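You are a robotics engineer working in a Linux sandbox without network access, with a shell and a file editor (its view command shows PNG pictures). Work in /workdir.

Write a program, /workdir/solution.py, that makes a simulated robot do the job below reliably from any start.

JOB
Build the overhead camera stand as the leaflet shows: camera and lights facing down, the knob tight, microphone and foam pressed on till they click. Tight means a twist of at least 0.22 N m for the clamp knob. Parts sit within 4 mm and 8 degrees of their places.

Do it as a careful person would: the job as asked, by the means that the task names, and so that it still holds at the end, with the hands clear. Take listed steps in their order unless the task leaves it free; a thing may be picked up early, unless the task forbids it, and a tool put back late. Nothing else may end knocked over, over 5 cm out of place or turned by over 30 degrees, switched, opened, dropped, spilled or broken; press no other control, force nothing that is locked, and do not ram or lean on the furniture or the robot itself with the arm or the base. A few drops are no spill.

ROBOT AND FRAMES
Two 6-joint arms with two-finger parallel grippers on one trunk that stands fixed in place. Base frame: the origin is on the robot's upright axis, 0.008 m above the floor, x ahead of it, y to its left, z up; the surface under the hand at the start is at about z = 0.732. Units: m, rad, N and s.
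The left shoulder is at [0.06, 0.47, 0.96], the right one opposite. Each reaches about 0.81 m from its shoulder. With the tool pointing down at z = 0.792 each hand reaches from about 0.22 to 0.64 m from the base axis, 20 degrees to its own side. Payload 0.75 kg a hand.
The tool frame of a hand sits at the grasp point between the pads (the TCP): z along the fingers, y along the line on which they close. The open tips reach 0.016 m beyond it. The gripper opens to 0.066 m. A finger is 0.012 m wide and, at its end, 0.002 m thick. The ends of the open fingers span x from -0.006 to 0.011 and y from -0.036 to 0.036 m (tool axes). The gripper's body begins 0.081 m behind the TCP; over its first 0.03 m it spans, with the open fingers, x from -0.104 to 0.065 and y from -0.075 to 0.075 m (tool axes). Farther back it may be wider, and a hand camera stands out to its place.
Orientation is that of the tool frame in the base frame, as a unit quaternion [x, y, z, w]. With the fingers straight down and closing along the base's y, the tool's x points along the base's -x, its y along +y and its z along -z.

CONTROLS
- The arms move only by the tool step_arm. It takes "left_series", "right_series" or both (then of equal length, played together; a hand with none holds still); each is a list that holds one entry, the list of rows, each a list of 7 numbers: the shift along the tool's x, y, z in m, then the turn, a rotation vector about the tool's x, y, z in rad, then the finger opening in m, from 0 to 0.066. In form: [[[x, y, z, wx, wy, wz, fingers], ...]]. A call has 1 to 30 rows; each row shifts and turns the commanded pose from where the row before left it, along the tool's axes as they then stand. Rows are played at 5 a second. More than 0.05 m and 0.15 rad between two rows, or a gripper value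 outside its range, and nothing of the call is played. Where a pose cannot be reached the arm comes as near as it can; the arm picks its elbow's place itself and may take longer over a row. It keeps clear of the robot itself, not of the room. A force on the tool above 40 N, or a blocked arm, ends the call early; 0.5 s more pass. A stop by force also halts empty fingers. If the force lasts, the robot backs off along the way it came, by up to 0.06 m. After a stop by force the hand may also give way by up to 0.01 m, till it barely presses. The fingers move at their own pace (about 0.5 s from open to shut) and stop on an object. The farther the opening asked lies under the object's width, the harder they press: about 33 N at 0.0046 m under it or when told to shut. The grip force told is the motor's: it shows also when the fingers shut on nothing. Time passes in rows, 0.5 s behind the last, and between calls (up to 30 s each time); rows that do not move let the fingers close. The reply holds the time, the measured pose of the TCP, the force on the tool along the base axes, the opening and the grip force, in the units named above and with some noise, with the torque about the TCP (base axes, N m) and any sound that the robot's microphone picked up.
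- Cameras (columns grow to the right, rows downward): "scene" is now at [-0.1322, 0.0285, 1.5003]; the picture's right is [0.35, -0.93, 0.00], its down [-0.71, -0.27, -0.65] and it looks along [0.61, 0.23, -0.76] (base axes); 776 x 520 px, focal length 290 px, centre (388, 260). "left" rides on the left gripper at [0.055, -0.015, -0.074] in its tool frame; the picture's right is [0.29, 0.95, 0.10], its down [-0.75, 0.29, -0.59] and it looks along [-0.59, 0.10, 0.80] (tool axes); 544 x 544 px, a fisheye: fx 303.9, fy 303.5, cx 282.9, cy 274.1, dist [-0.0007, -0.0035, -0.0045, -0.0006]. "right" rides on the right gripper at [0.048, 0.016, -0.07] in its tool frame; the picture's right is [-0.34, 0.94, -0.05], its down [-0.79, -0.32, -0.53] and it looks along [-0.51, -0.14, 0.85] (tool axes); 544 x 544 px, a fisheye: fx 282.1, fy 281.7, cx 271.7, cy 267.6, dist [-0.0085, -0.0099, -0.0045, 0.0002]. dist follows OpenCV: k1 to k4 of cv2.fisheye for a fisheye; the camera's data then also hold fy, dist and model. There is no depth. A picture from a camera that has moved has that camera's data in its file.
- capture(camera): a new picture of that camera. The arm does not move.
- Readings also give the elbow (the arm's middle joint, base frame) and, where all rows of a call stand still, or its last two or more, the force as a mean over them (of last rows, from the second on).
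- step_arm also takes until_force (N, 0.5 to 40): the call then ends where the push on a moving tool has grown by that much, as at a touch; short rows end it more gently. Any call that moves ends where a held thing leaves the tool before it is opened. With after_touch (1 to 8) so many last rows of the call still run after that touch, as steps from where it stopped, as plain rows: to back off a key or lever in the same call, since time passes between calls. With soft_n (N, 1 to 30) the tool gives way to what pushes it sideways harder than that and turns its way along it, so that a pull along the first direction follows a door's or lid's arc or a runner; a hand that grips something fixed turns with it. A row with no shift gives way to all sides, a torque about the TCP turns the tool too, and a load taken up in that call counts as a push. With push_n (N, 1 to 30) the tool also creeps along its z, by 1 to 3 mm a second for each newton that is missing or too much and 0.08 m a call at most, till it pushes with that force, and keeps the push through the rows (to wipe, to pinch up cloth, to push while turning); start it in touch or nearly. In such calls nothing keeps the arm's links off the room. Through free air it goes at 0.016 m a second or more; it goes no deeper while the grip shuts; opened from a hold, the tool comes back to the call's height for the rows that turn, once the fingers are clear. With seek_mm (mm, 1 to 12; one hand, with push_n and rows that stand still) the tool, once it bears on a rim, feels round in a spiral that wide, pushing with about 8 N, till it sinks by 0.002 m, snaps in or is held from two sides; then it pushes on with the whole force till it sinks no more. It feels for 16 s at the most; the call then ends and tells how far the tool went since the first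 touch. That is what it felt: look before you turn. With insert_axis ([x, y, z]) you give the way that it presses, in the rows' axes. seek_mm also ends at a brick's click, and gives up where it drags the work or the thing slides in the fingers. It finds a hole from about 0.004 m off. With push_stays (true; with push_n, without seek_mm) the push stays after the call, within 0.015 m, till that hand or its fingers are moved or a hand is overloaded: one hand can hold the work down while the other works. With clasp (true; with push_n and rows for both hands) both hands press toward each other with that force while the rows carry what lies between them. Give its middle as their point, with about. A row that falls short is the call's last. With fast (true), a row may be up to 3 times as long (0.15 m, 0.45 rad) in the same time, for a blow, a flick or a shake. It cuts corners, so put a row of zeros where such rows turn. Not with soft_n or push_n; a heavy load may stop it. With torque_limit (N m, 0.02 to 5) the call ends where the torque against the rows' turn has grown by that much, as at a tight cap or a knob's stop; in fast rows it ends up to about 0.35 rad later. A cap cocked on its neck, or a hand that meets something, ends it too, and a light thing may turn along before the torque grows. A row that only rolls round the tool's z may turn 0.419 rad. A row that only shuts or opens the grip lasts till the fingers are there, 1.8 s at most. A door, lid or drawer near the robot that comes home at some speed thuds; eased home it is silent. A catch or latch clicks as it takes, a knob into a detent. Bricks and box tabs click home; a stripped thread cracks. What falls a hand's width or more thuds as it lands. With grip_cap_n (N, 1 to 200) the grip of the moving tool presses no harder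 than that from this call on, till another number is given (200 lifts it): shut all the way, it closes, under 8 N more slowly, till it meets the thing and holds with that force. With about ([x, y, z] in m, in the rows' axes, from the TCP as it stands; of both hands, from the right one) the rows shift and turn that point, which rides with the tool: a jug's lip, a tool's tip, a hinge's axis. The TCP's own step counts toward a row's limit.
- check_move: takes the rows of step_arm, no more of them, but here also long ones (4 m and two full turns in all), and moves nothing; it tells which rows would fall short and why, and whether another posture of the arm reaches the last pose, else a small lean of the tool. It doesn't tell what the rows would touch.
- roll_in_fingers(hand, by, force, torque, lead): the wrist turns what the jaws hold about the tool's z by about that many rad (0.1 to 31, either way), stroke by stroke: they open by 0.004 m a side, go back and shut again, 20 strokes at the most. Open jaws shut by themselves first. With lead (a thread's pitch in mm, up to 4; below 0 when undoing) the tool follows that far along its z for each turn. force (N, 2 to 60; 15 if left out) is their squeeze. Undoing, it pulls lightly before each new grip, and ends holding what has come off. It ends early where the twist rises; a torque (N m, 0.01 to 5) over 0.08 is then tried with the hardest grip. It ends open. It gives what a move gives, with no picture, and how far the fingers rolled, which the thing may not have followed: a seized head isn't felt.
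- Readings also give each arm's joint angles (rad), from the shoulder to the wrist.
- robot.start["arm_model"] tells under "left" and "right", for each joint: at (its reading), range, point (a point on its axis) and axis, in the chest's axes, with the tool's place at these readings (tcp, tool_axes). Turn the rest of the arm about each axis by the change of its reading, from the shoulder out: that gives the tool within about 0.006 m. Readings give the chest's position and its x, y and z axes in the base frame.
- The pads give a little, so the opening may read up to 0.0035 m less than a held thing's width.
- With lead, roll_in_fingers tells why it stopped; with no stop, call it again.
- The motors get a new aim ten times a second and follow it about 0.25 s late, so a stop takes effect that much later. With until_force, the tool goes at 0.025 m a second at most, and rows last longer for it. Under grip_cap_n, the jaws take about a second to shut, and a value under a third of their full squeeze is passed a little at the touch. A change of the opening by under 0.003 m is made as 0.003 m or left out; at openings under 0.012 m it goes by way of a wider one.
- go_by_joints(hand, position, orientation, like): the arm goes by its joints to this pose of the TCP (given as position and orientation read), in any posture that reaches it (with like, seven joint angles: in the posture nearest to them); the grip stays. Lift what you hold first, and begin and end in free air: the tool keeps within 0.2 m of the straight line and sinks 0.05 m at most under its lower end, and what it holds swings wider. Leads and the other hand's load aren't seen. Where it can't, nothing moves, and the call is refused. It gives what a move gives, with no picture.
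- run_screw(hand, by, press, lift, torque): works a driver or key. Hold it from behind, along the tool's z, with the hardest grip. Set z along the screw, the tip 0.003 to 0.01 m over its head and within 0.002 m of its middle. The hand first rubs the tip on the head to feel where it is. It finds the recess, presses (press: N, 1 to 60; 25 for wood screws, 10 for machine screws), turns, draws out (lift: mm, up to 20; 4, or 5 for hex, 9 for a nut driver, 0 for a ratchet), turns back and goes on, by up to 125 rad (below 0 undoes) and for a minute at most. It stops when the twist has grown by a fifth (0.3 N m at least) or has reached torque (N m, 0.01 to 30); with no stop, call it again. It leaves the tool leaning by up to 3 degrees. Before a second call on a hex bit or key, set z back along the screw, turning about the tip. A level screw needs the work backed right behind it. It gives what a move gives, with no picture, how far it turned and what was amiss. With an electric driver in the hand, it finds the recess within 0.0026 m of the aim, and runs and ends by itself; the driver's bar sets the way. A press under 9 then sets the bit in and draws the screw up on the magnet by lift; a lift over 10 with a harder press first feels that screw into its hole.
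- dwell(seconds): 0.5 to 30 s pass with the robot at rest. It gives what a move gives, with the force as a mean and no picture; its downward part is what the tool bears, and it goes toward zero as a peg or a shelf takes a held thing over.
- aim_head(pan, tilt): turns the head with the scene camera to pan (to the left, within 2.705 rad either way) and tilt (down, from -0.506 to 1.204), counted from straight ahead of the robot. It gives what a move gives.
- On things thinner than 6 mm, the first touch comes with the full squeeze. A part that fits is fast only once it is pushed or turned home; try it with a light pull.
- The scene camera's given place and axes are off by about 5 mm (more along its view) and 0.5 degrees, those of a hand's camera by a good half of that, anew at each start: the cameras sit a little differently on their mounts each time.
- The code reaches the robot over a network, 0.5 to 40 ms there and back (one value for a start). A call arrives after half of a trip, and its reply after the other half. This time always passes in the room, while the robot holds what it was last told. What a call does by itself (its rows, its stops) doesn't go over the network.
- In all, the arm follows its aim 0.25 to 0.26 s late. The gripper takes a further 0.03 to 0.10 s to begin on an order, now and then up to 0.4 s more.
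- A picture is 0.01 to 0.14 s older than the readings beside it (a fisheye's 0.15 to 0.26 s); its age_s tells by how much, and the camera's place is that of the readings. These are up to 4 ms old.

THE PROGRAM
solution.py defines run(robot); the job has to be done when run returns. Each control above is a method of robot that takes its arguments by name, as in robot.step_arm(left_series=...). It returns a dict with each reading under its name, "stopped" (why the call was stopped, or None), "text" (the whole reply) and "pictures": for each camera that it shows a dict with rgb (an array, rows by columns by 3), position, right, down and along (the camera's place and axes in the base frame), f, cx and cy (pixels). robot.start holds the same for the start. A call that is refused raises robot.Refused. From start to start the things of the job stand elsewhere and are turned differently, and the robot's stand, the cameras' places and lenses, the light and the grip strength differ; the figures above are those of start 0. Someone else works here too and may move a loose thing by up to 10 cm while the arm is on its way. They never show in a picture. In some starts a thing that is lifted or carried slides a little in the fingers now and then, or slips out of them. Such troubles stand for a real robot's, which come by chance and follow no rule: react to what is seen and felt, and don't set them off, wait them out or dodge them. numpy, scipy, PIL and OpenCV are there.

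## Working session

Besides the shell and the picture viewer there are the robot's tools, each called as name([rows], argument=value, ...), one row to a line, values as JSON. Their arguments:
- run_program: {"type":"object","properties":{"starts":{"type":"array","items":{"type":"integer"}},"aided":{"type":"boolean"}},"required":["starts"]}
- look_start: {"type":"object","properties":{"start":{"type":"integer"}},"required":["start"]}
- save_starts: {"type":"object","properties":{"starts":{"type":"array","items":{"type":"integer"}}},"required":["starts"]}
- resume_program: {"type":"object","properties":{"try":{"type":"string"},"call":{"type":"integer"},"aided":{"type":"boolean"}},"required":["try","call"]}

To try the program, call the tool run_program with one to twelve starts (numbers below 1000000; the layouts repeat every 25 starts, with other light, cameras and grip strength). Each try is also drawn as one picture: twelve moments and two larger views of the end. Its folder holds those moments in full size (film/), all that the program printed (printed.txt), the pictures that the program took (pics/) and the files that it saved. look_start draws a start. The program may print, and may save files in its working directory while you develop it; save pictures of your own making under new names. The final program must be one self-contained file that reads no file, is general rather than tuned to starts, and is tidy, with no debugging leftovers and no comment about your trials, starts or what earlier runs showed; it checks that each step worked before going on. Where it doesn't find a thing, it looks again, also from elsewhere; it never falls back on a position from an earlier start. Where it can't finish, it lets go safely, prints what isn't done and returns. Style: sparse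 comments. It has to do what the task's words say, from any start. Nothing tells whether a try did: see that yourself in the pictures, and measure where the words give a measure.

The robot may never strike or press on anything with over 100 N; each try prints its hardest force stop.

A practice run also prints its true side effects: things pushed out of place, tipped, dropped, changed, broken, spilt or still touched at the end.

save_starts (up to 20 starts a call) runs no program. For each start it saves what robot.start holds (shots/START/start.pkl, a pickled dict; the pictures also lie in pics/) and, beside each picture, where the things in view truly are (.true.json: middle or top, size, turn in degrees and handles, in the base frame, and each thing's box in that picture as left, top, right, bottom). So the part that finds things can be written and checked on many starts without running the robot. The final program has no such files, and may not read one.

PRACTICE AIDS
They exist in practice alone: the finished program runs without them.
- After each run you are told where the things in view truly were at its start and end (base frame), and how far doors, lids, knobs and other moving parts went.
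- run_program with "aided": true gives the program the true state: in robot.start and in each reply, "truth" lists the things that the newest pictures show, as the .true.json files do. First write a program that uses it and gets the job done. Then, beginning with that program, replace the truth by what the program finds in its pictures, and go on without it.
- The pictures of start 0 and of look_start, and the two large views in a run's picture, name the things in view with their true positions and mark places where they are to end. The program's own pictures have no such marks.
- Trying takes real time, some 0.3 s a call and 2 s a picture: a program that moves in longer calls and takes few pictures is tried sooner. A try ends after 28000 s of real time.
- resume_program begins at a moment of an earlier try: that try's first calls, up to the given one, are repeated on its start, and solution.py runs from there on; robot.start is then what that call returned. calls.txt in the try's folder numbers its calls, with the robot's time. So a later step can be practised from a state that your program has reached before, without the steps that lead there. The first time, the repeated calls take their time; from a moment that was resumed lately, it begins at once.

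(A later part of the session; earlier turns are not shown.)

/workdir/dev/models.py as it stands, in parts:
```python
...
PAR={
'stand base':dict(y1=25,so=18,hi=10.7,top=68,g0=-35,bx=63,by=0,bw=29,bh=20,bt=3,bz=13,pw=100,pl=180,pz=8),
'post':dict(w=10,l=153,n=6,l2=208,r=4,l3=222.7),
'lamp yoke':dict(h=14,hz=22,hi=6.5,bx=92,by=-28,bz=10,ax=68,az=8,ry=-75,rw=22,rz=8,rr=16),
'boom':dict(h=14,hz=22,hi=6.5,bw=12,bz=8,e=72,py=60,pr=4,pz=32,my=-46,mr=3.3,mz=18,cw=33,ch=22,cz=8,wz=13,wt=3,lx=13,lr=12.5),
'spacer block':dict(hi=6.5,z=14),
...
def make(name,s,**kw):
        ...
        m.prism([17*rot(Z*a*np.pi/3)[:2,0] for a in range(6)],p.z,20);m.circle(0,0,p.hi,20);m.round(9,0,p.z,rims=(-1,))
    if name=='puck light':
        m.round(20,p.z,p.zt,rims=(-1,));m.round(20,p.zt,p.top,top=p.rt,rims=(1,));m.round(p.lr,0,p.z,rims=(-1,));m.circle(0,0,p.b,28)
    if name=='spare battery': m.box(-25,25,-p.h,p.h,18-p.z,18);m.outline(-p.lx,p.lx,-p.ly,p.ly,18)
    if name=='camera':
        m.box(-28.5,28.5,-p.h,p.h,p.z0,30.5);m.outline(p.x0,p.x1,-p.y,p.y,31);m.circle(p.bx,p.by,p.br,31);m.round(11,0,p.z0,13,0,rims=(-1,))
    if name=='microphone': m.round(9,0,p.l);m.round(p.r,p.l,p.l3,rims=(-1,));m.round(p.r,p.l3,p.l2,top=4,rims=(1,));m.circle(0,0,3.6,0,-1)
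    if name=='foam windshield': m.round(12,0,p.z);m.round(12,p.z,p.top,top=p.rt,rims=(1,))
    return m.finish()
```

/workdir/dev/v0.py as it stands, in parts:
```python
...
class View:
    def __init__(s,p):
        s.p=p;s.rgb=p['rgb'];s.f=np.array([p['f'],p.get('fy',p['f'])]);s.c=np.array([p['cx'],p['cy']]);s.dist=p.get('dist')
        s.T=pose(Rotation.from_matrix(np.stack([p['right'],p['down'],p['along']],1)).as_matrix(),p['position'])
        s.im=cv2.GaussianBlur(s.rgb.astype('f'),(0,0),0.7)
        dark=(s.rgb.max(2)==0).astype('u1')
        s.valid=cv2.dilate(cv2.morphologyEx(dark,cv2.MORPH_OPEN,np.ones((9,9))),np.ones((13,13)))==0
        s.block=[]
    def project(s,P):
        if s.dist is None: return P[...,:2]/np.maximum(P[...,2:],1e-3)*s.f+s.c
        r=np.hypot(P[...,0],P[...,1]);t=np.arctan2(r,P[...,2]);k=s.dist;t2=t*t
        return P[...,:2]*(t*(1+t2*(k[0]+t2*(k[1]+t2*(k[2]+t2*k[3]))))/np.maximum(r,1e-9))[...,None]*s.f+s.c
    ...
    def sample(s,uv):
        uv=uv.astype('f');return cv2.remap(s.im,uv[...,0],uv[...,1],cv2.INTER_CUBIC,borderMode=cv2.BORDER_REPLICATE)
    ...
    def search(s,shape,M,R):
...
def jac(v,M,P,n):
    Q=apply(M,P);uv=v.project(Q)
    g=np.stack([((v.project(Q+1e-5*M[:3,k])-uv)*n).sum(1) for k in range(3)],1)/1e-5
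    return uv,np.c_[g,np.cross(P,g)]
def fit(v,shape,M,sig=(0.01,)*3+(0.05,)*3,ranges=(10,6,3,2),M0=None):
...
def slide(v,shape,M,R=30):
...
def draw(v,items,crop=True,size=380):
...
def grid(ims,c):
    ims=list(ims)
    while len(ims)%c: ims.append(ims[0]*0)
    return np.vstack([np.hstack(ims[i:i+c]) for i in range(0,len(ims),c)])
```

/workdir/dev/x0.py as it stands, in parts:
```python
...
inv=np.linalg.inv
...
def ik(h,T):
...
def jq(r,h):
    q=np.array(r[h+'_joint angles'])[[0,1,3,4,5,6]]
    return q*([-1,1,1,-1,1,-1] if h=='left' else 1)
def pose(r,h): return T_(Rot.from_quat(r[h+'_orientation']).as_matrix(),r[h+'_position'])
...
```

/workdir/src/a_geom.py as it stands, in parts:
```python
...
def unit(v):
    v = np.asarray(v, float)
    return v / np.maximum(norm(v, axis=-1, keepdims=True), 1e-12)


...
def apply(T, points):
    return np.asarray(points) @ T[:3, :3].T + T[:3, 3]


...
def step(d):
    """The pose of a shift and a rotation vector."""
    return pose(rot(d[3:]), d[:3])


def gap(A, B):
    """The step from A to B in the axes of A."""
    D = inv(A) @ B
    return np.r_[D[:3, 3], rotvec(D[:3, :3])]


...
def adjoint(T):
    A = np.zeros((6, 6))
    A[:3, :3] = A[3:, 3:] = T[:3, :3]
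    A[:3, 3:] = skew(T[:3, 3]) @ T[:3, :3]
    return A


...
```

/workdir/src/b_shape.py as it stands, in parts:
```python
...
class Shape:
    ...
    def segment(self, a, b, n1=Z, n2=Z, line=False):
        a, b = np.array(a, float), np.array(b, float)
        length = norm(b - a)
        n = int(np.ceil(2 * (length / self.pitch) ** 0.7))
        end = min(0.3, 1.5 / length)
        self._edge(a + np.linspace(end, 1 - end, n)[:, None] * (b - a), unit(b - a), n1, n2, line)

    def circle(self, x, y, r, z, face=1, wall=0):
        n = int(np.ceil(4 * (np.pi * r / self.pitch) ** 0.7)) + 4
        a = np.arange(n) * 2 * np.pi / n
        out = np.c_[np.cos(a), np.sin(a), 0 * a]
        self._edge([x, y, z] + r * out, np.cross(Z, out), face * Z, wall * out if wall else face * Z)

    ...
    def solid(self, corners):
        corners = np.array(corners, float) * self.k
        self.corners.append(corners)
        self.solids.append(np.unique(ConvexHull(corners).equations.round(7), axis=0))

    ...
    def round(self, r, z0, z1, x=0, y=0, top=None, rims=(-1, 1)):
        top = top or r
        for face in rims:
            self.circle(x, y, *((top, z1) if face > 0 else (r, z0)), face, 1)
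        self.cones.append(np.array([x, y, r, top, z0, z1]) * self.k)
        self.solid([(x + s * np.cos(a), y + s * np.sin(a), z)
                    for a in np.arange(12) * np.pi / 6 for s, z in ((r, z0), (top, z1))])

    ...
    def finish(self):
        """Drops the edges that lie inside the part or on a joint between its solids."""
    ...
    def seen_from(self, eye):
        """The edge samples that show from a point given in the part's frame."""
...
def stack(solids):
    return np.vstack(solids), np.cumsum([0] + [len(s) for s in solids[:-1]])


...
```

```bash
cd /workdir/dev; python3 -c "import matplotlib" ; cat > an1.py <<'E'
from models import *
import x0
ims=[]
for st in (4,11):
    L,MV=pickle.load(open(f'/workdir/runs/007_start{st}/log.pkl','rb'))
    for l in L:
        if l[0]=='fing':
            v=View(l[2]['pictures'][l[1]]);h=l[1];C=inv(x0.pose(l[3],h))@v.T;w=l[3][h+'_width']
            if w>.06: print(st,h,C[:3,3],C[:3,2])
            if .03<w<.05: continue
            im=(255*(v.rgb[...,::-1]/255)**.6).astype('u1').copy()
            for p in[(0,k*w/2,z) for k in(-1,1) for z in(0,.016)]:
                u=v.project(apply(inv(C),p));cv2.circle(im,(int(u[0]),int(u[1])),2,(0,0,255),-1)
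            cv2.circle(im,(272,272),290,(0,255,0),1)
            ims.append(im)
cv2.imwrite('../tmp/a.png',grid(ims[:9],3))
mv=[m for m in MV if m[0]=='left'][-51:-1]
for h,B,r in mv:
    P=x0.pose(r,h);print((B[:3,3]-mv[0][1][:3,3])*1000,((P[:3,3]-mv[0][1][:3,3])*1000).round(1),((x0.jq(r,h)-x0.ik(h,B))*1000).round(0),r[h+'_wrist_force'])
print(x0.jq(r,h))
E
python3 an1.py
```

```text
4 left [ 0.053 -0.016 -0.072] [-0.562  0.093  0.822]
4 right [ 0.047  0.013 -0.07 ] [-0.528 -0.177  0.831]
11 left [ 0.049 -0.015 -0.072] [-0.549  0.195  0.813]
11 right [ 0.058  0.016 -0.073] [-0.56  -0.212  0.801]
[0. 0. 0.] [ 0.8 -0.7  1.8] [  0.   2. -10.   4.   8.  -9.] [-1.0, 1.4, 0.8]
[2. 0. 0.] [ 0.6 -0.6  1.8] [-3. -2. -3.  3.  7. -9.] [-1.9, 3.3, 0.3]
[4. 0. 0.] [ 1.5 -0.6  0.8] [-6. -3.  0.  3.  8. -8.] [-2.8, 4.0, 0.4]
[6. 0. 0.] [ 3.3 -0.7  1. ] [-6. -2. -0.  5.  7. -8.] [-3.1, 3.0, 0.6]
[8. 0. 0.] [ 5.1 -0.7  0.8] [-6. -1. -1.  4.  8. -7.] [-1.9, 3.0, 0.6]
[10.  0.  0.] [ 7.  -0.4  1.4] [-7. -3. -0.  3. 10. -8.] [-2.9, 2.8, 1.0]
[12.  0.  0.] [ 9.1 -0.3  0.4] [-6. -2.  1.  5.  7. -8.] [-3.8, 2.7, 0.1]
[14.  0.  0.] [11.  -0.2  1.2] [-6. -3.  1.  4.  8. -9.] [-3.0, 2.7, -0.9]
[16.  0.  0.] [13.1 -1.1  0.7] [ -7.   0.  -2.   5.   8. -11.] [-3.5, 3.5, -0.2]
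[18.  0.  0.] [15.2 -0.7  0.9] [ -7.  -2.  -2.   5.   9. -10.] [-3.4, 3.4, -0.4]
[20.  0.  0.] [16.9 -1.   0.4] [ -7.  -1.  -1.   4.   8. -10.] [-2.5, 3.8, 0.2]
[18.  0.  0.] [16.9 -0.9  0.5] [-4.  3. -8.  3. 11. -6.] [-0.6, 0.3, 0.7]
[16.  0.  0.] [17.2 -1.2  0.7] [ -0.   7. -15.   2.  12.  -2.] [1.0, -2.4, 0.2]
[14.  0.  0.] [16.1  0.3 -2. ] [  3.  11. -15.   1.  11.  -0.] [2.8, -1.8, 0.3]
[12.  0.  0.] [15.5  1.3 -3.5] [  6.  15. -16.   2.  13.   1.] [2.1, -1.9, 0.3]
[10.  0.  0.] [13.4  1.  -5.4] [  6.  19. -15.   1.  10.   1.] [3.1, -3.5, -1.3]
[8. 0. 0.] [11.4  1.8 -8. ] [  6.  23. -15.   0.  12.  -0.] [2.6, -3.9, -0.9]
[6. 0. 0.] [ 9.8  2.4 -8.8] [  7.  25. -14.   1.  12.   2.] [3.8, -3.7, -0.6]
[4. 0. 0.] [ 7.8  1.9 -8.5] [  8.  25. -18.  -1.  13.   3.] [3.8, -3.6, -1.0]
[2. 0. 0.] [ 5.1  1.3 -8.2] [  6.  26. -17.   0.  13.  -0.] [2.7, -3.1, -0.9]
[0. 0. 0.] [ 3.6  1.4 -9. ] [  7.  26. -17.   1.   9.   2.] [4.2, -3.6, -0.6]
[-2.  0.  0.] [ 0.9  2.  -9.2] [  8.  24. -12.   1.   9.   1.] [3.4, -4.4, -1.7]
[-4.  0.  0.] [-0.5  2.1 -8.6] [  7.  23. -11.  -1.   8.   1.] [4.0, -3.8, -0.7]
[-6.  0.  0.] [-2.7  2.  -9. ] [  8.  25. -12.  -0.   9.   0.] [2.9, -3.9, -0.9]
[-8.  0.  0.] [-4.2  1.3 -8.2] [  7.  24. -16.   1.  10.   2.] [4.0, -3.3, -1.7]
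[0. 0. 0.] [-3.4 -0.3 -4.7] [-7.  9. -1.  4.  6. -9.] [-2.0, 1.6, -0.9]
[0. 0. 2.] [-2.9  0.8 -4.9] [-5. 11.  2.  4.  4. -7.] [-1.1, 0.9, -0.7]
[0. 0. 4.] [-3.1  1.  -4. ] [-5. 14.  1.  4.  6. -7.] [-0.5, 1.3, -1.8]
[0. 0. 6.] [-2.5  0.4 -2.1] [-5. 17. -2.  4.  6. -7.] [-1.1, 1.5, -1.3]
[0. 0. 8.] [-2.8  0.9 -2.3] [-5. 19.  1.  4.  4. -7.] [-0.5, -1.2, -2.4]
[ 0.  0. 10.] [-2.3  0.5 -0.9] [-5. 22. -3.  4.  4. -5.] [0.7, -0.9, -1.6]
[ 0.  0. 12.] [-3.   1.1 -0.5] [-5. 22.  0.  4.  4. -5.] [-0.1, 0.1, -1.7]
[ 0.  0. 14.] [-3.2  1.2  0.5] [-5. 25.  3.  4.  2. -5.] [-0.2, -1.0, -2.8]
[ 0.  0. 16.] [-2.8  1.1  2.4] [-5. 25.  1.  4.  3. -5.] [0.2, -0.5, -2.1]
[ 0.  0. 18.] [-3.   1.3  5.2] [-5. 23.  4.  4.  2. -5.] [0.1, -1.1, -2.4]
[ 0.  0. 20.] [-3.1  1.3  6.2] [-5. 23.  3.  4.  3. -5.] [-0.1, 0.5, -2.0]
[ 0.  0. 18.] [-2.8  1.   6.7] [-5. 21.  0.  4.  7. -5.] [0.5, -1.7, -1.3]
[ 0.  0. 16.] [-2.5  0.4  6.9] [-5. 18. -3.  4.  7. -5.] [0.0, -0.9, -1.0]
[ 0.  0. 14.] [-1.9 -0.6  7.1] [-5. 16. -6.  4.  7. -5.] [-0.5, -2.3, -0.5]
[ 0.  0. 12.] [-1.4 -1.2  7.4] [-5. 13. -9.  4.  7. -5.] [0.0, -1.7, 0.4]
[ 0.  0. 10.] [-0.6 -2.3  8. ] [ -5.  11. -12.   2.   8.  -5.] [1.4, -1.9, -0.5]
[0. 0. 8.] [-0.8 -2.5  7.1] [ -5.   8. -13.   2.   8.  -5.] [2.1, -1.4, 0.0]
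[0. 0. 6.] [-0.6 -2.7  6.7] [ -5.   6. -14.   2.   9.  -5.] [0.9, -2.3, 0.4]
[0. 0. 4.] [-0.1 -3.   6.5] [ -5.   3. -14.   2.   8.  -5.] [1.0, -2.4, 0.8]
[0. 0. 2.] [-0.3 -3.   5.5] [ -5.   0. -12.   2.   6.  -3.] [0.0, -0.8, 1.1]
[0. 0. 0.] [-0.3 -2.6  3.8] [ -5.  -2. -10.   2.   4.  -3.] [-0.1, -0.1, 0.6]
[ 0.  0. -2.] [-0.3 -2.9  2.5] [ -5.  -1. -12.   2.   8.  -3.] [-0.4, -0.1, 1.0]
[ 0.  0. -4.] [-0.7 -2.5 -0.1] [-5. -3. -8.  2.  6. -3.] [0.3, -0.1, 0.9]
[ 0.  0. -6.] [-0.3 -2.8 -0.9] [ -5.  -4. -10.   2.   6.  -3.] [0.9, -0.6, 1.0]
[ 0.  0. -8.] [-0.3 -2.9 -2.9] [-5. -4. -9.  2.  7. -3.] [0.2, -0.7, 1.3]
[-0.944  0.508  1.477 -0.002  0.85   0.009]Traceback (most recent call last):
  File "<string>", line 1, in <module>
    import matplotlib
ModuleNotFoundError: No module named 'matplotlib'
```

View /workdir/tmp/a.png

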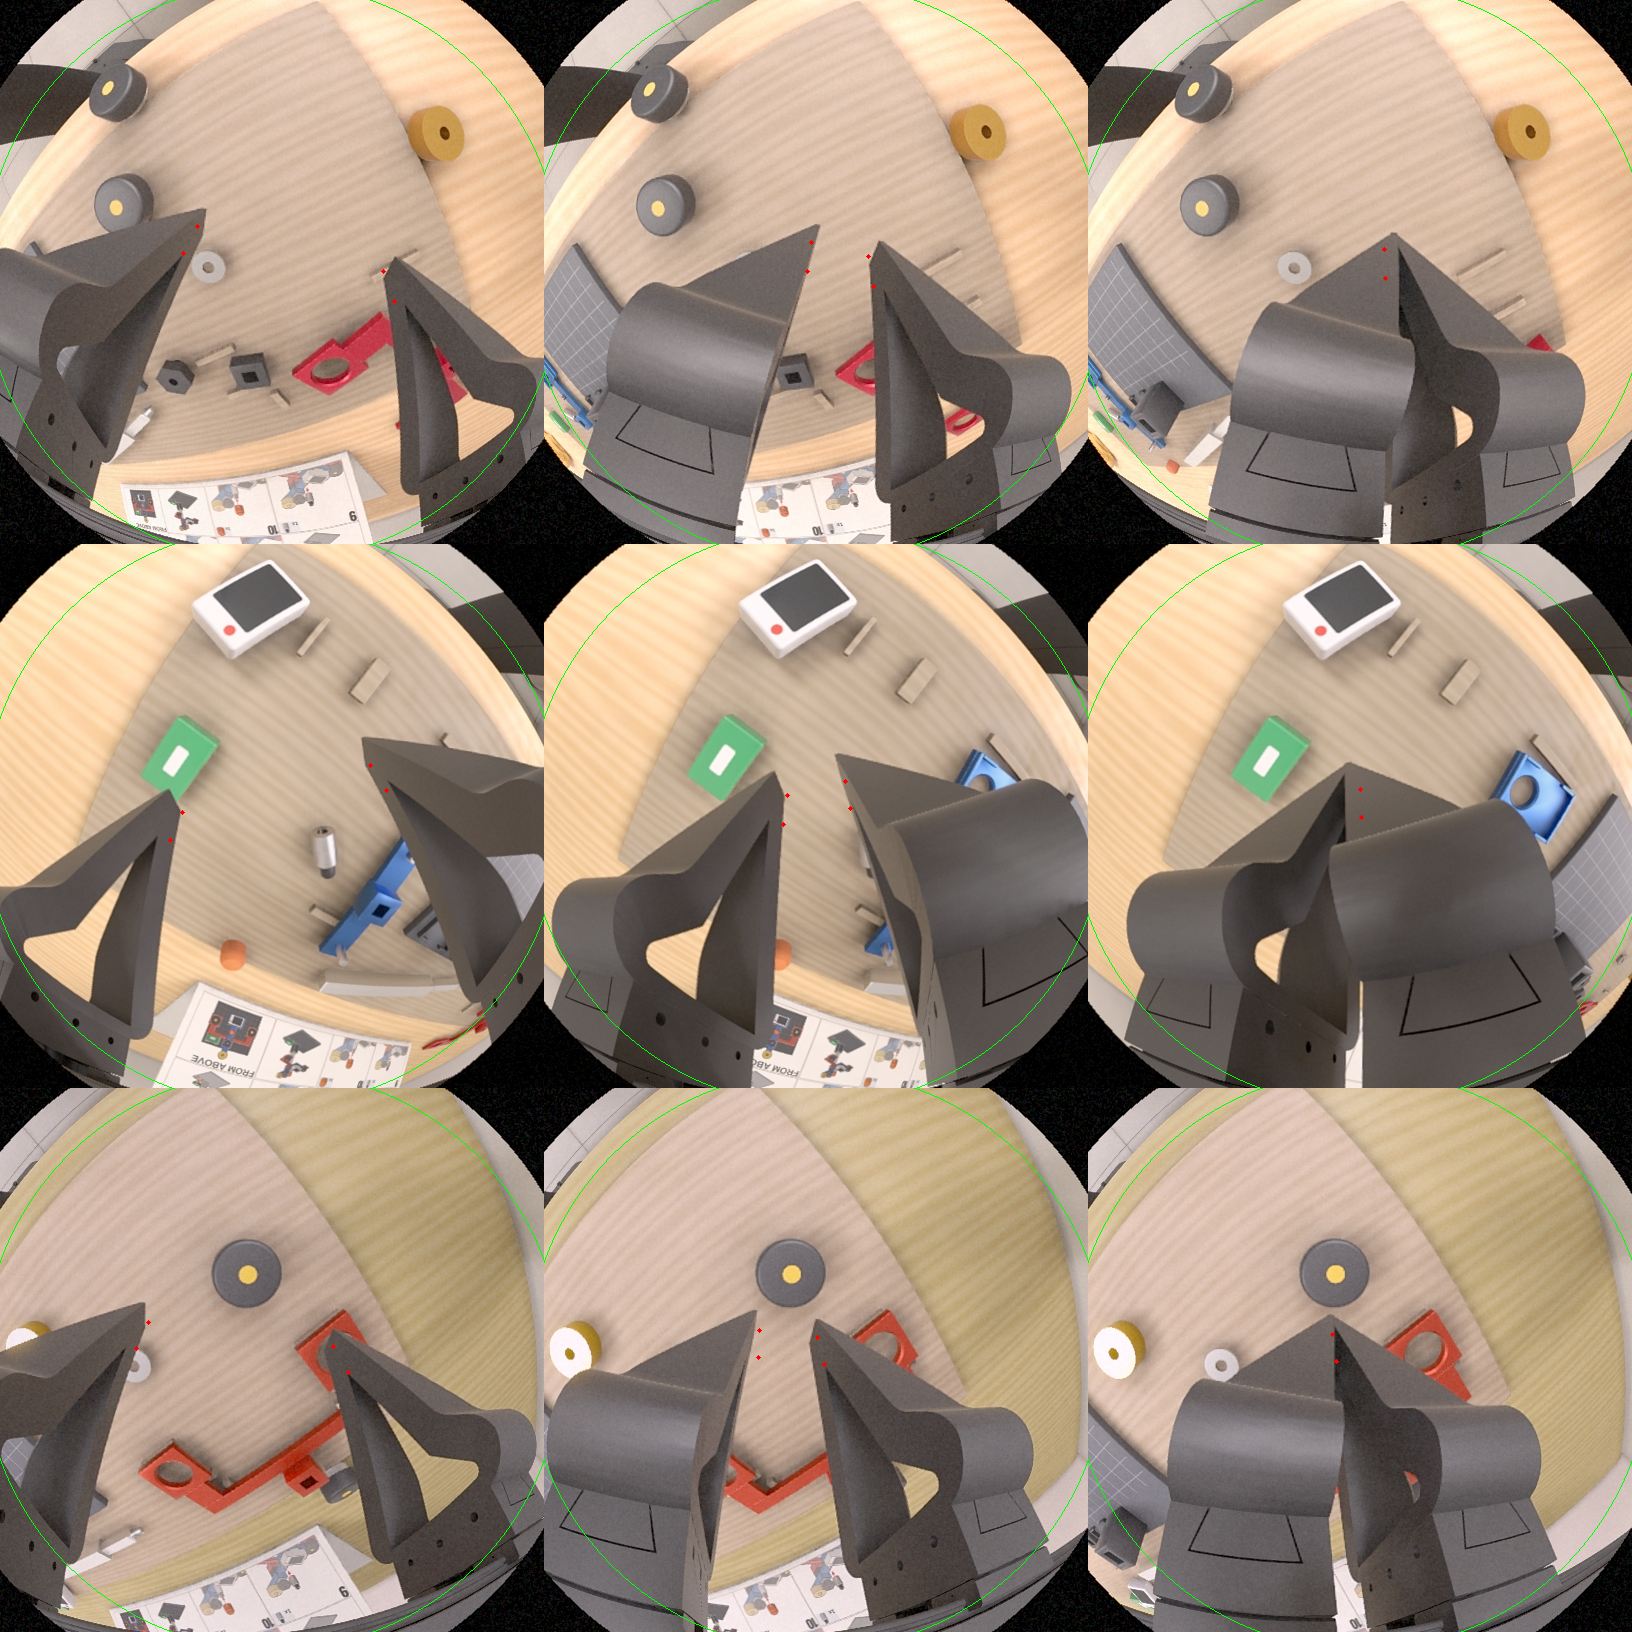

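```bash
cd /workdir/dev; python3 - <<'E'
import re
s=open('v0.py').read()
s=s.replace("""        dark=(s.rgb.max(2)==0).astype('u1')
        s.valid=cv2.dilate(cv2.morphologyEx(dark,cv2.MORPH_OPEN,np.ones((9,9))),np.ones((13,13)))==0
""","""        vv,uu=np.ogrid[:s.rgb.shape[0],:s.rgb.shape[1]]
        s.valid=np.hypot((uu-s.c[0])/s.f[0],(vv-s.c[1])/s.f[1])<(0.96 if s.dist is not None else 9)
""")
open('v0.py','w').write(s)
s=open('models.py').read()
s=s.replace("PAR={","PAR={\n'fingers':dict(w=66,zt=18,xa=-1.5,xb=7,xc=-17,xd=23,t0=1.5,t1=17,y0=0,ys=0.5),")
s=s.replace("    return m.finish()","""    if name=='fingers':
        for k in(-1,1):
            V=lambda x,y,z:np.array([x,k*(y+p.w/2),z])
            a,b,c,d=V(p.xa,p.y0,p.zt),V(p.xb,p.y0,p.zt),V(p.xc,p.ys,-30),V(p.xd,p.ys,-30)
            e,f=V(p.xb,p.t0,p.zt),V(p.xd,p.t1,-30)
            ns=unit(np.cross(Y,b-d));no=unit(np.cross(e-f,X))*k
            m.segment(a,c,-k*Y,-X);m.segment(b,d,-k*Y,ns);m.segment(e,f,ns,no);m.segment(a,b,-k*Y,Z)
            m.solid([a,b,c,d,e,f,V(p.xa,p.t0,p.zt),V(p.xc,p.t1,-30)])
            m.solid([V(x,y,z) for x,z in((-22,-33),(-28,-45),(-22,-80),(24,-32),(36,-42),(38,-52),(28,-80)) for y in(1,22)])
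    return m.finish()""")
s+='''
def refine(name,groups,free,its=((5,3),(3,2),(2,2),(2,2)),minw=0.3):
    """groups: list of dict(M,M0,sig,views=[(pic,s,kw,block)])"""
    for rg in its:
        A=np.eye(len(free))*0.3;B=np.zeros(len(free));sc=[];cache={}
        for g in groups:
            H=0;b=0;ws=[]
            for pic,s,kw,block in g['views']:
                key=(s,tuple(kw.items()))
                if key not in cache: cache[key]=[make(name,s,**kw)]+[make(name,s,**{**kw,k:PAR[name][k]+1e-3}) for k in free]
                sh=cache[key];v=View(pic);v.block=block;M=g['M']
                if len(g['views'])==1: M=g['M']=fit(v,sh[0],M,g['sig'],rg[:1],g['M0'])[0]
                r=v.search(sh[0],M,rg[0]+1)
                if r is None: continue
                e,uv0,n,off,w0=r;sg=rg[1]*.5
                w=w0*np.exp(-.5*(off/sg)**2);k=w.argmax(1)[:,None];w=np.take_along_axis(w,k,1)[:,0];res=np.take_along_axis(off,k,1)[:,0]
                uv,J=jac(v,M,e[:,:3],n);eye=inv(M)[:3,3];Jp=[]
                from scipy.spatial import cKDTree
                for s2 in sh[1:]:
                    e2=s2.seen_from(eye);d,i=cKDTree(e2[:,:3]).query(e[:,:3])
                    Jp.append(((e2[i,:3]-e[:,:3])*J[:,:3]).sum(1)*(d<5e-6)/1e-3)
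                J=np.c_[J,np.array(Jp).T];W=w/(sg*1.5)**2;H=H+J.T@(J*W[:,None]);b=b+J.T@(W*res);ws.append(w.mean())
            g['sc']=np.mean(ws) if ws else 0;sc.append(g['sc']);g['H']=None
            if g['sc']<minw: continue
            Ad=adjoint(pose(p=-sh[0].middle));L=Ad.T@np.diag(1/np.array(g['sig'])**2)@Ad;H[:6,:6]+=L;b[:6]+=L@gap(g['M'],g['M0'])
            K=np.linalg.inv(H[:6,:6]);A+=H[6:,6:]-H[6:,:6]@K@H[:6,6:];B+=b[6:]-H[6:,:6]@K@b[:6];g['H']=(K,H,b)
        d=np.linalg.solve(A,B)
        for k,x in zip(free,d): PAR[name][k]+=x
        for g in groups:
            if g['H']: K,H,b=g['H'];g['M']=g['M']@step(K@(b[:6]-H[:6,6:]@d))
    print(name,'score %.2f'%np.median(sc),' '.join('%s=%.2f(%.2f)'%(k,PAR[name][k],s) for k,s in zip(free,np.sqrt(np.diag(np.linalg.inv(A))))),flush=True)
    old=pickle.load(open('/workdir/tmp/par.pkl','rb')) if os.path.exists('/workdir/tmp/par.pkl') else {}
    old[name]=PAR[name];pickle.dump(old,open('/workdir/tmp/par.pkl','wb'))
if os.path.exists('/workdir/tmp/par.pkl'):
    for k,v in pickle.load(open('/workdir/tmp/par.pkl','rb')).items(): PAR[k].update(v)
for v in PAR.values():
    for k in v: v[k]=v[k]+0.00371
def rpose(r,h): return pose(Rotation.from_quat(r[h+'_orientation']).as_matrix(),r[h+'_position'])
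'''
open('models.py','w').write(s)
E
cat > an2.py <<'E'
from models import *
G=[]
for st in (4,11,13):
    L,MV=pickle.load(open(f'/workdir/runs/007_start{st}/log.pkl','rb'))
    for h in('left','right'):
        ls=[l for l in L if l[0]=='fing' and l[1]==h]
        M=inv(View(ls[0][2]['pictures'][h]).T)@rpose(ls[0][3],h)
        G.append(dict(M=M,M0=M,sig=[.0025]*3+[.005]*3,views=[(l[2]['pictures'][h],1,dict(w=round(l[3][h+'_width']*1000,1)),[]) for l in ls]))
        print([l[3][h+'_width'] for l in ls])
for st in range(25):
    s=pickle.load(open(f'/workdir/shots/{st}/start.pkl','rb'))
    for h in('left','right'):
        M=inv(View(s['pictures'][h]).T)@rpose(s,h)
        G.append(dict(M=M,M0=M,sig=[.0025]*3+[.005]*3,views=[(s['pictures'][h],1,dict(w=66),[])]))
sh=make('fingers',1)
for g in G:
    v=View(g['views'][0][0]);g['M']=fit(v,sh,slide(v,sh,g['M'],16)[0],g['sig'],(16,12,8),g['M0'])[0]
free=[k for k in PAR['fingers'] if k!='w']
refine('fingers',G,free,its=((16,16),(12,12),(8,8),(6,5)),minw=.2)
sh=make('fingers',1)
for g in G:
    v=View(g['views'][0][0]);g['M']=fit(v,sh,slide(v,sh,g['M0'],20)[0],g['sig'],(16,12,8,4),g['M0'])[0]
refine('fingers',G,free)
D=np.array([gap(g['M0'],g['M']) for g in G]);print(D.mean(0)*1000,D.std(0)*1000);print(np.array([g['sc'] for g in G]))
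D=np.array([inv(g['M0'])[:3,3]-inv(g['M'])[:3,3] for g in G]);print(D.mean(0)*1000,D.std(0)*1000,abs(D).max(0)*1000)
cv2.imwrite('../tmp/a.png',grid([draw(View(p),[(make('fingers',1,**kw),g['M'])],size=400) for g in G[:3] for p,s,kw,_ in g['views']],4))
E
time python3 an2.py
```

```text
[0.0661, 0.0399, 0.0199, 0.0]
[0.0661, 0.0399, 0.0199, 0.0]
[0.066, 0.04, 0.02, 0.0]
[0.066, 0.04, 0.02, 0.0]
[0.0659, 0.0399, 0.0199, 0.0]
[0.0659, 0.0399, 0.0199, 0.0]
fingers score 0.71 zt=19.43(1.70) xa=-6.85(1.02) xb=7.08(0.67) xc=-15.20(0.63) xd=23.37(0.34) t0=1.79(0.64) t1=6.93(0.37) y0=4.27(0.45) ys=3.14(0.26)
fingers score 0.50 zt=19.08(1.71) xa=-5.76(1.25) xb=7.23(0.70) xc=-18.44(0.73) xd=22.58(0.36) t0=1.18(0.94) t1=9.30(0.45) y0=3.05(0.76) ys=4.92(0.34)
[-0.035 -0.733 -0.059  0.14  -0.004  0.127] [1.924 1.907 1.806 0.996 0.463 1.473]
[0.242 0.436 0.378 0.16  0.176 0.462 0.486 0.428 0.595 0.446 0.567 0.464 0.576 0.501 0.524 0.467 0.595 0.476 0.545 0.535 0.499 0.456 0.535 0.555 0.421 0.477 0.559 0.446 0.527 0.46  0.586 0.54  0.441
 0.505 0.544 0.464 0.471 0.487 0.416 0.478 0.555 0.6   0.55  0.589 0.555 0.505 0.454 0.575 0.584 0.507 0.577 0.424 0.556 0.581 0.511 0.49 ]
[-0.026 -0.716 -0.054] [1.91  1.89  1.808] [4.067 5.718 4.106]
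real	0m9.882s
user	0m9.256s
sys	0m0.478s
```

View /workdir/tmp/a.png

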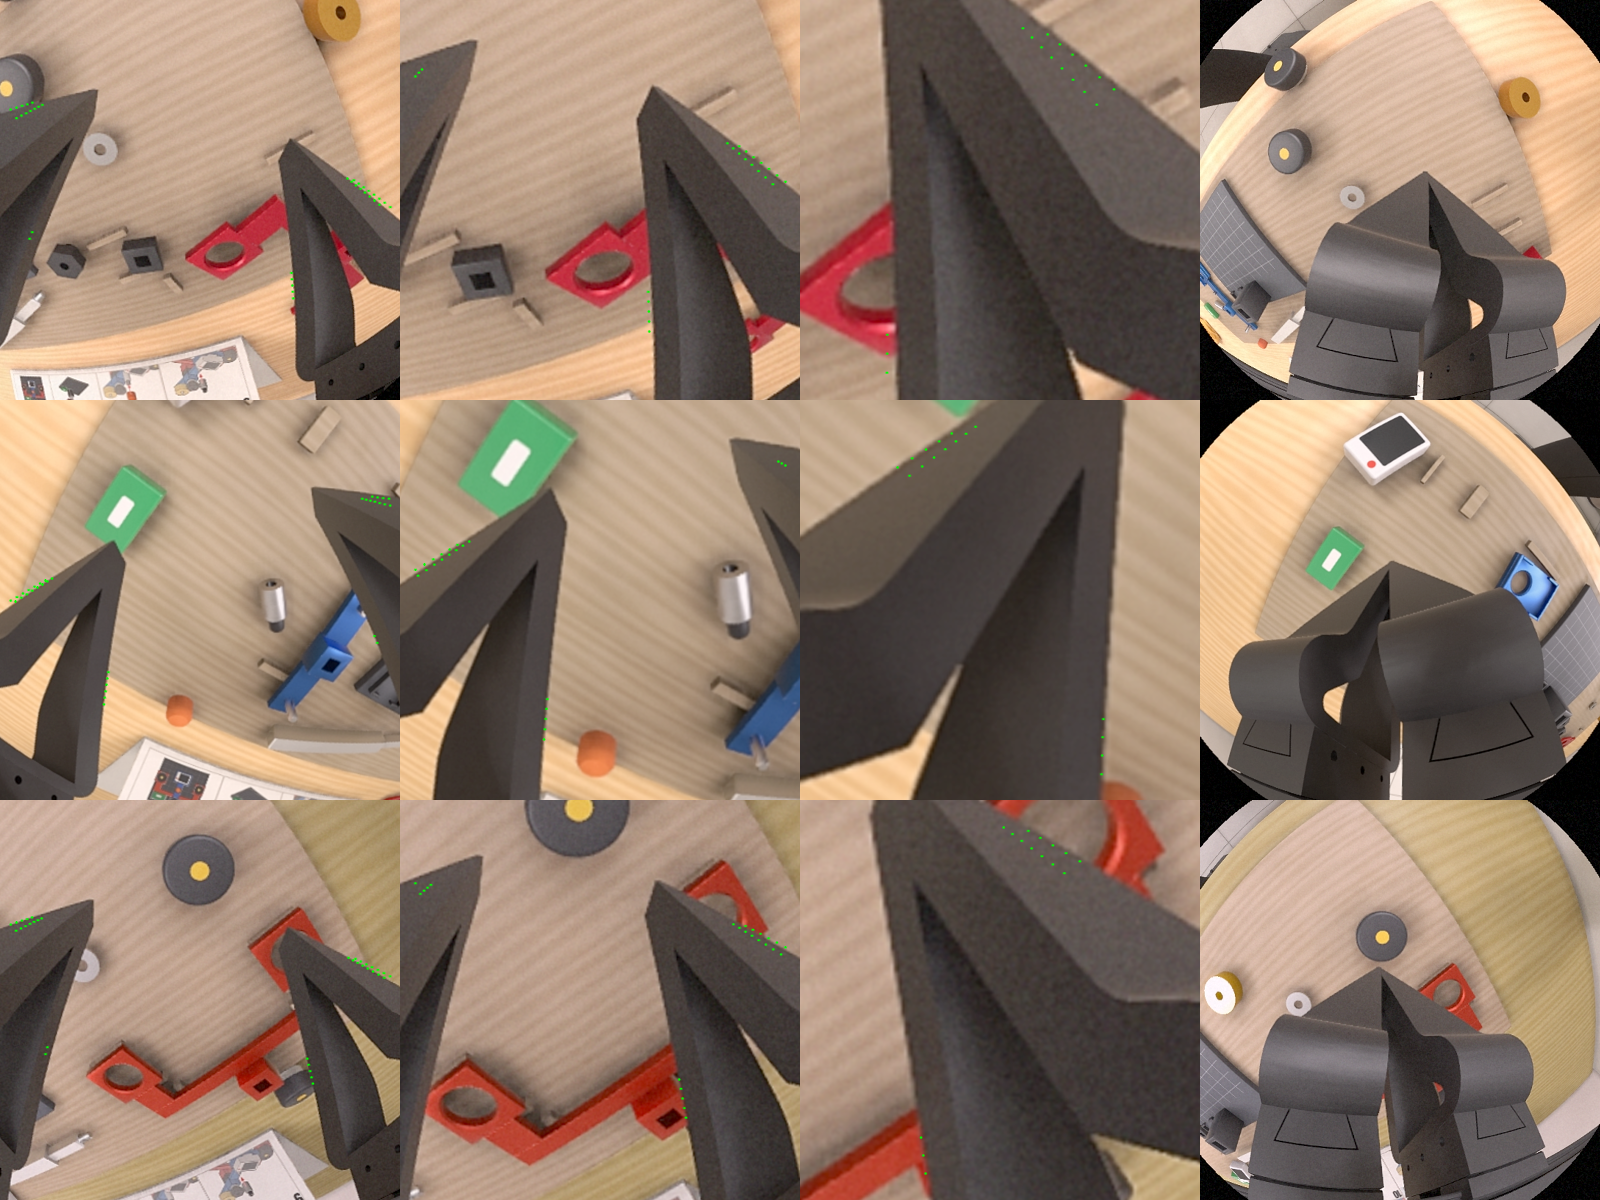

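```bash
cd /workdir/dev; cat > an3.py <<'E'
from models import *
acc=[];k=5
z,x=np.meshgrid(np.arange(-90,30,1/k),np.arange(50,-30,-1/k))
for st in range(25):
    s=pickle.load(open(f'/workdir/shots/{st}/start.pkl','rb'))
    for h in('left','right'):
        v=View(s['pictures'][h]);M=inv(v.T)@rpose(s,h)
        acc.append(v.sample(v.project(apply(M,np.stack([x,0*x+(33 if h=='left' else -33),z],-1)/1000)))[...,::-1])
ims=[]
for im in(np.median(acc,0),acc[0]):
    im=(255*(im.clip(0,255)/255)**.6).astype('u1').copy()
    for a in range(-80,30,10): cv2.line(im,((a+90)*k,0),((a+90)*k,400),(0,255,255) if a else (0,0,255));cv2.putText(im,str(a),((a+90)*k,12),0,.4,(255,0,0))
    for a in range(-20,50,10): cv2.line(im,(0,(50-a)*k),(600,(50-a)*k),(0,255,255) if a else (0,0,255));cv2.putText(im,str(a),(0,(50-a)*k),0,.4,(255,0,0))
    ims.append(im)
cv2.imwrite('../tmp/a.png',np.hstack(ims))
E
python3 an3.py
```

```text
(no output)
```

View /workdir/tmp/a.png

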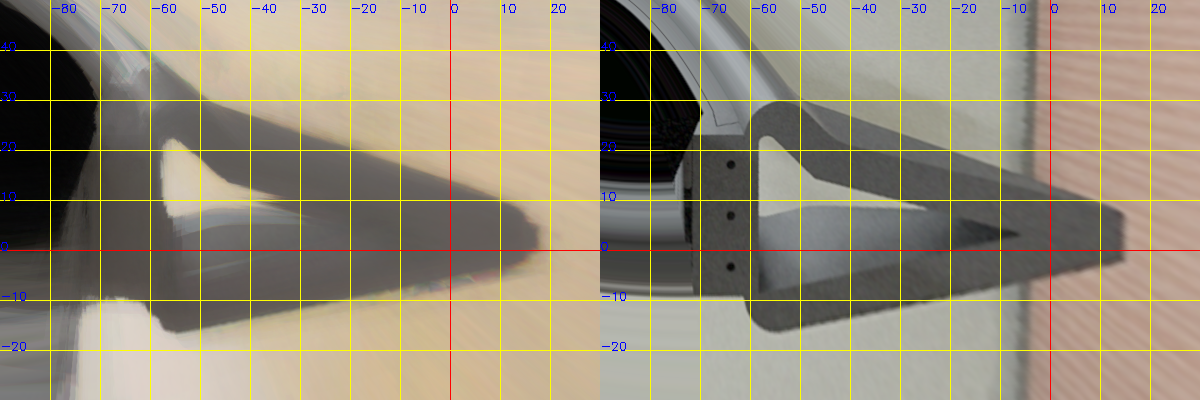

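```bash
cd /workdir/dev; rm ../tmp/par.pkl; python3 - <<'E'
s=open('models.py').read()
s=s.replace("zt=18,xa=-1.5,xb=7,xc=-17,xd=23,t0=1.5,t1=17,y0=0,ys=0.5","zt=15.5,xa=-2.5,xb=7.3,xc=-11.6,xd=18,t0=1.5,t1=12,y0=0,ys=0.")
s=s.replace("((-22,-33),(-28,-45),(-22,-80),(24,-32),(36,-42),(38,-52),(28,-80)) for y in(1,22)])","((-16,-54),(-16,-80),(21,-42),(29,-51),(30,-56),(23,-80)) for y in(0,19)])\n            m.solid([c,d,f,V(21,0,-42),V(21,17,-42),V(-16,0,-54),V(-16,17,-54)])")
s=s.replace("    return m.finish()","    if name=='fingers':\n        e=m.edges;m.finish();m.edges=e;return m\n    return m.finish()")
open('models.py','w').write(s)
E
python3 an2.py
```

```text
[0.0661, 0.0399, 0.0199, 0.0]
[0.0661, 0.0399, 0.0199, 0.0]
[0.066, 0.04, 0.02, 0.0]
[0.066, 0.04, 0.02, 0.0]
[0.0659, 0.0399, 0.0199, 0.0]
[0.0659, 0.0399, 0.0199, 0.0]
fingers score 0.71 zt=15.38(1.63) xa=-1.45(1.60) xb=10.18(0.46) xc=-12.96(0.44) xd=18.65(0.33) t0=-2.40(0.78) t1=18.91(0.29) y0=-0.02(0.14) ys=2.04(0.11)
fingers score 0.72 zt=15.71(1.58) xa=-0.44(0.58) xb=9.35(0.45) xc=-14.57(0.35) xd=18.29(0.32) t0=-0.64(0.72) t1=19.83(0.19) y0=-0.47(0.12) ys=2.75(0.06)
[-0.014 -0.816  0.004  0.586 -0.026 -0.31 ] [2.418 2.161 2.322 1.519 1.944 2.057]
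[0.612 0.616 0.636 0.635 0.575 0.632 0.734 0.731 0.825 0.712 0.717 0.678 0.745 0.681 0.784 0.774 0.809 0.687 0.743 0.736 0.772 0.703 0.802 0.66  0.753 0.749 0.77  0.697 0.732 0.65  0.718 0.69  0.755
 0.664 0.711 0.741 0.78  0.681 0.639 0.697 0.721 0.722 0.772 0.671 0.757 0.733 0.802 0.67  0.71  0.648 0.727 0.613 0.788 0.615 0.742 0.68 ]
[-0.012 -0.788  0.017] [2.361 2.171 2.321] [5.44  6.078 6.931]
```

View /workdir/tmp/a.png

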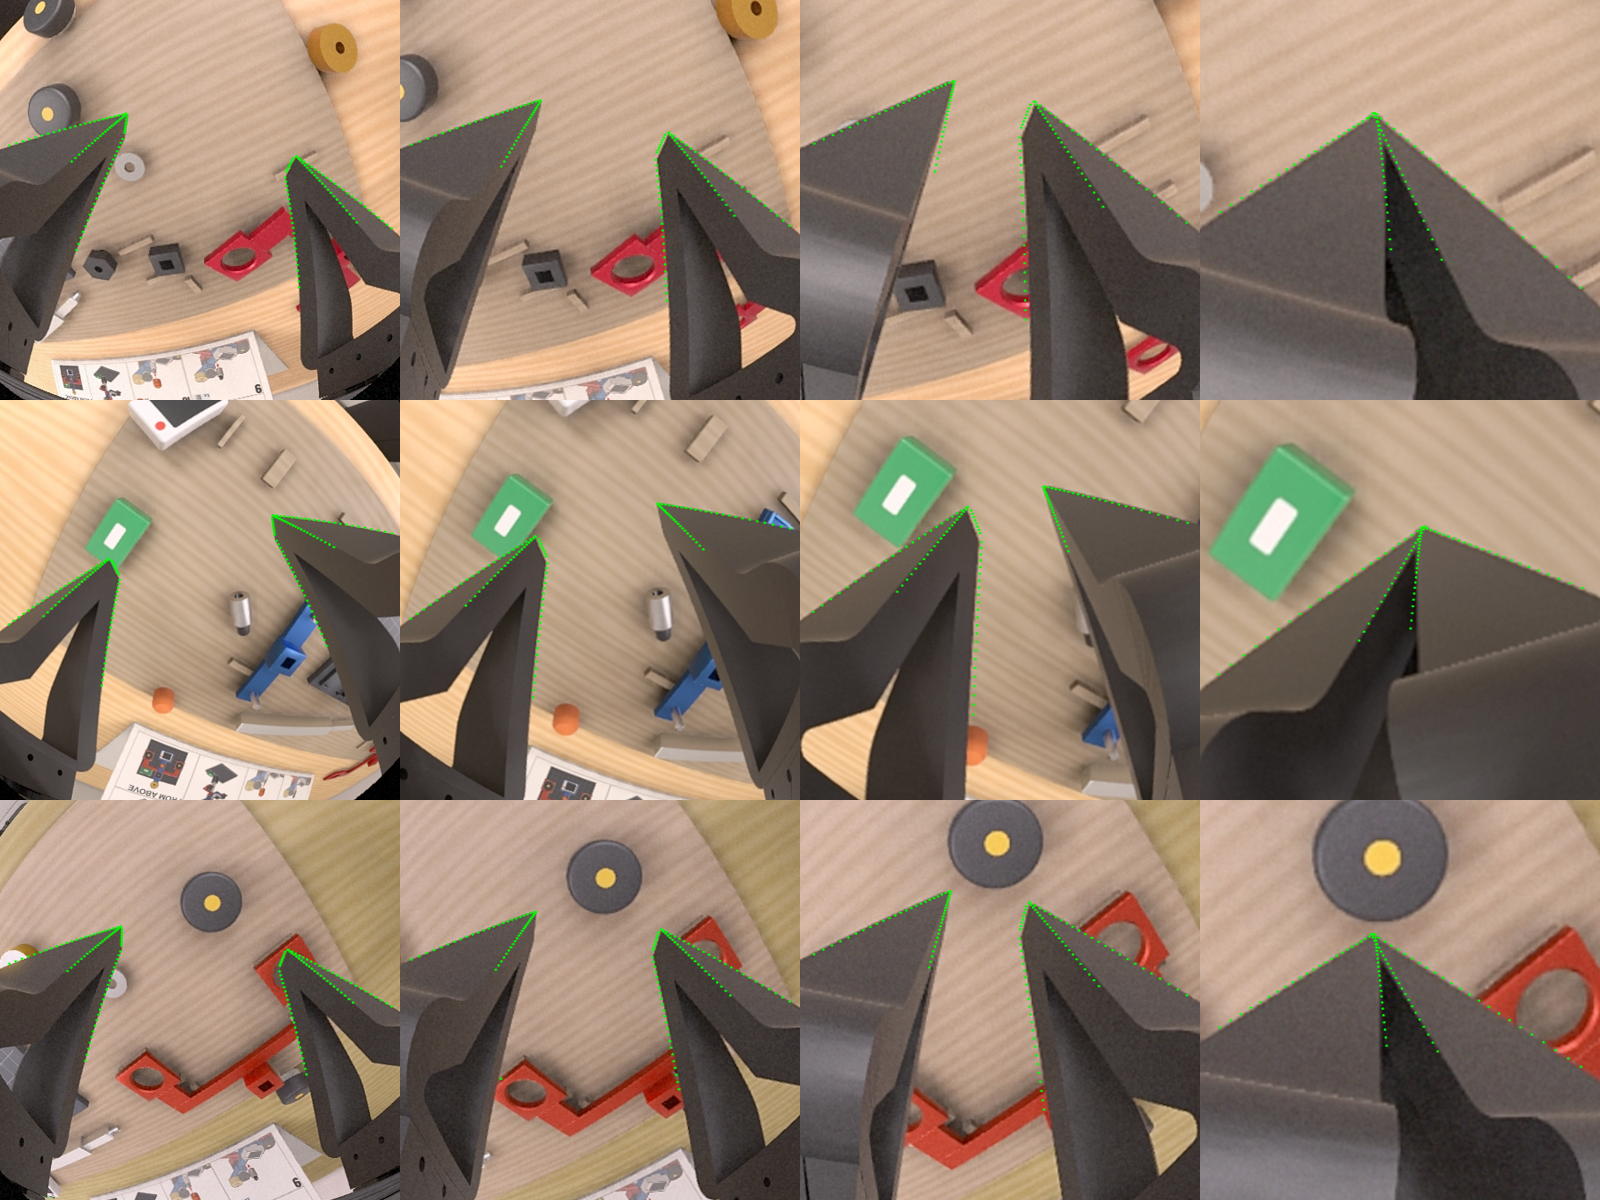

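```bash
cd /workdir/dev; rm ../tmp/par.pkl; python3 - <<'E'
s=open('models.py').read()
s=s.replace("zt=15.5,xa=-2.5,xb=7.3,xc=-11.6,xd=18,t0=1.5,t1=12,y0=0,ys=0.","zt=15.5,xa=-2.5,xb=7.5,xc=-14.6,xd=18,t0=1.,t1=20,y0=0,ys=3.,ys2=3,kw=0")
s=s.replace("V(p.xc,p.ys,-30)","V(p.xc,p.ys2,-30)").replace("k*(y+p.w/2)","k*(y+p.w/2*(1+p.kw/33))")
open('models.py','w').write(s)
s=open('an2.py').read()
s=s.replace("refine('fingers',G,free)","refine('fingers',G,free,its=((8,8),(6,6),(5,4),(5,3),(3,2),(2,2),(2,2)))")
open('an2.py','w').write(s)
E
python3 an2.py | tail -6
```

```text
fingers score 0.73 zt=15.51(1.62) xa=-1.43(1.53) xb=9.92(0.54) xc=-15.26(1.12) xd=17.91(0.43) t0=-2.00(0.92) t1=20.51(0.59) y0=-0.20(0.18) ys=2.99(0.13) ys2=2.91(0.23) kw=0.26(0.45)
fingers score 0.75 zt=13.80(1.00) xa=-0.00(0.61) xb=9.82(0.51) xc=-14.77(0.89) xd=18.21(0.39) t0=0.20(0.09) t1=20.24(0.47) y0=-0.73(0.05) ys=3.38(0.10) ys2=3.12(0.10) kw=-0.24(0.38)
[-0.004 -0.824 -0.032  0.705 -0.01  -0.333] [2.422 2.168 2.361 2.522 2.053 2.126]
[0.629 0.645 0.671 0.657 0.605 0.647 0.776 0.77  0.835 0.723 0.754 0.714 0.739 0.693 0.823 0.789 0.841 0.717 0.772 0.772 0.834 0.768 0.831 0.704 0.807 0.758 0.825 0.722 0.791 0.746 0.76  0.74  0.799
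 0.694 0.739 0.753 0.812 0.683 0.719 0.717 0.755 0.744 0.829 0.733 0.781 0.77  0.779 0.713 0.731 0.69  0.782 0.669 0.804 0.653 0.812 0.713]
[-0.008 -0.79  -0.008] [2.375 2.196 2.355] [5.501 6.081 6.954]
```

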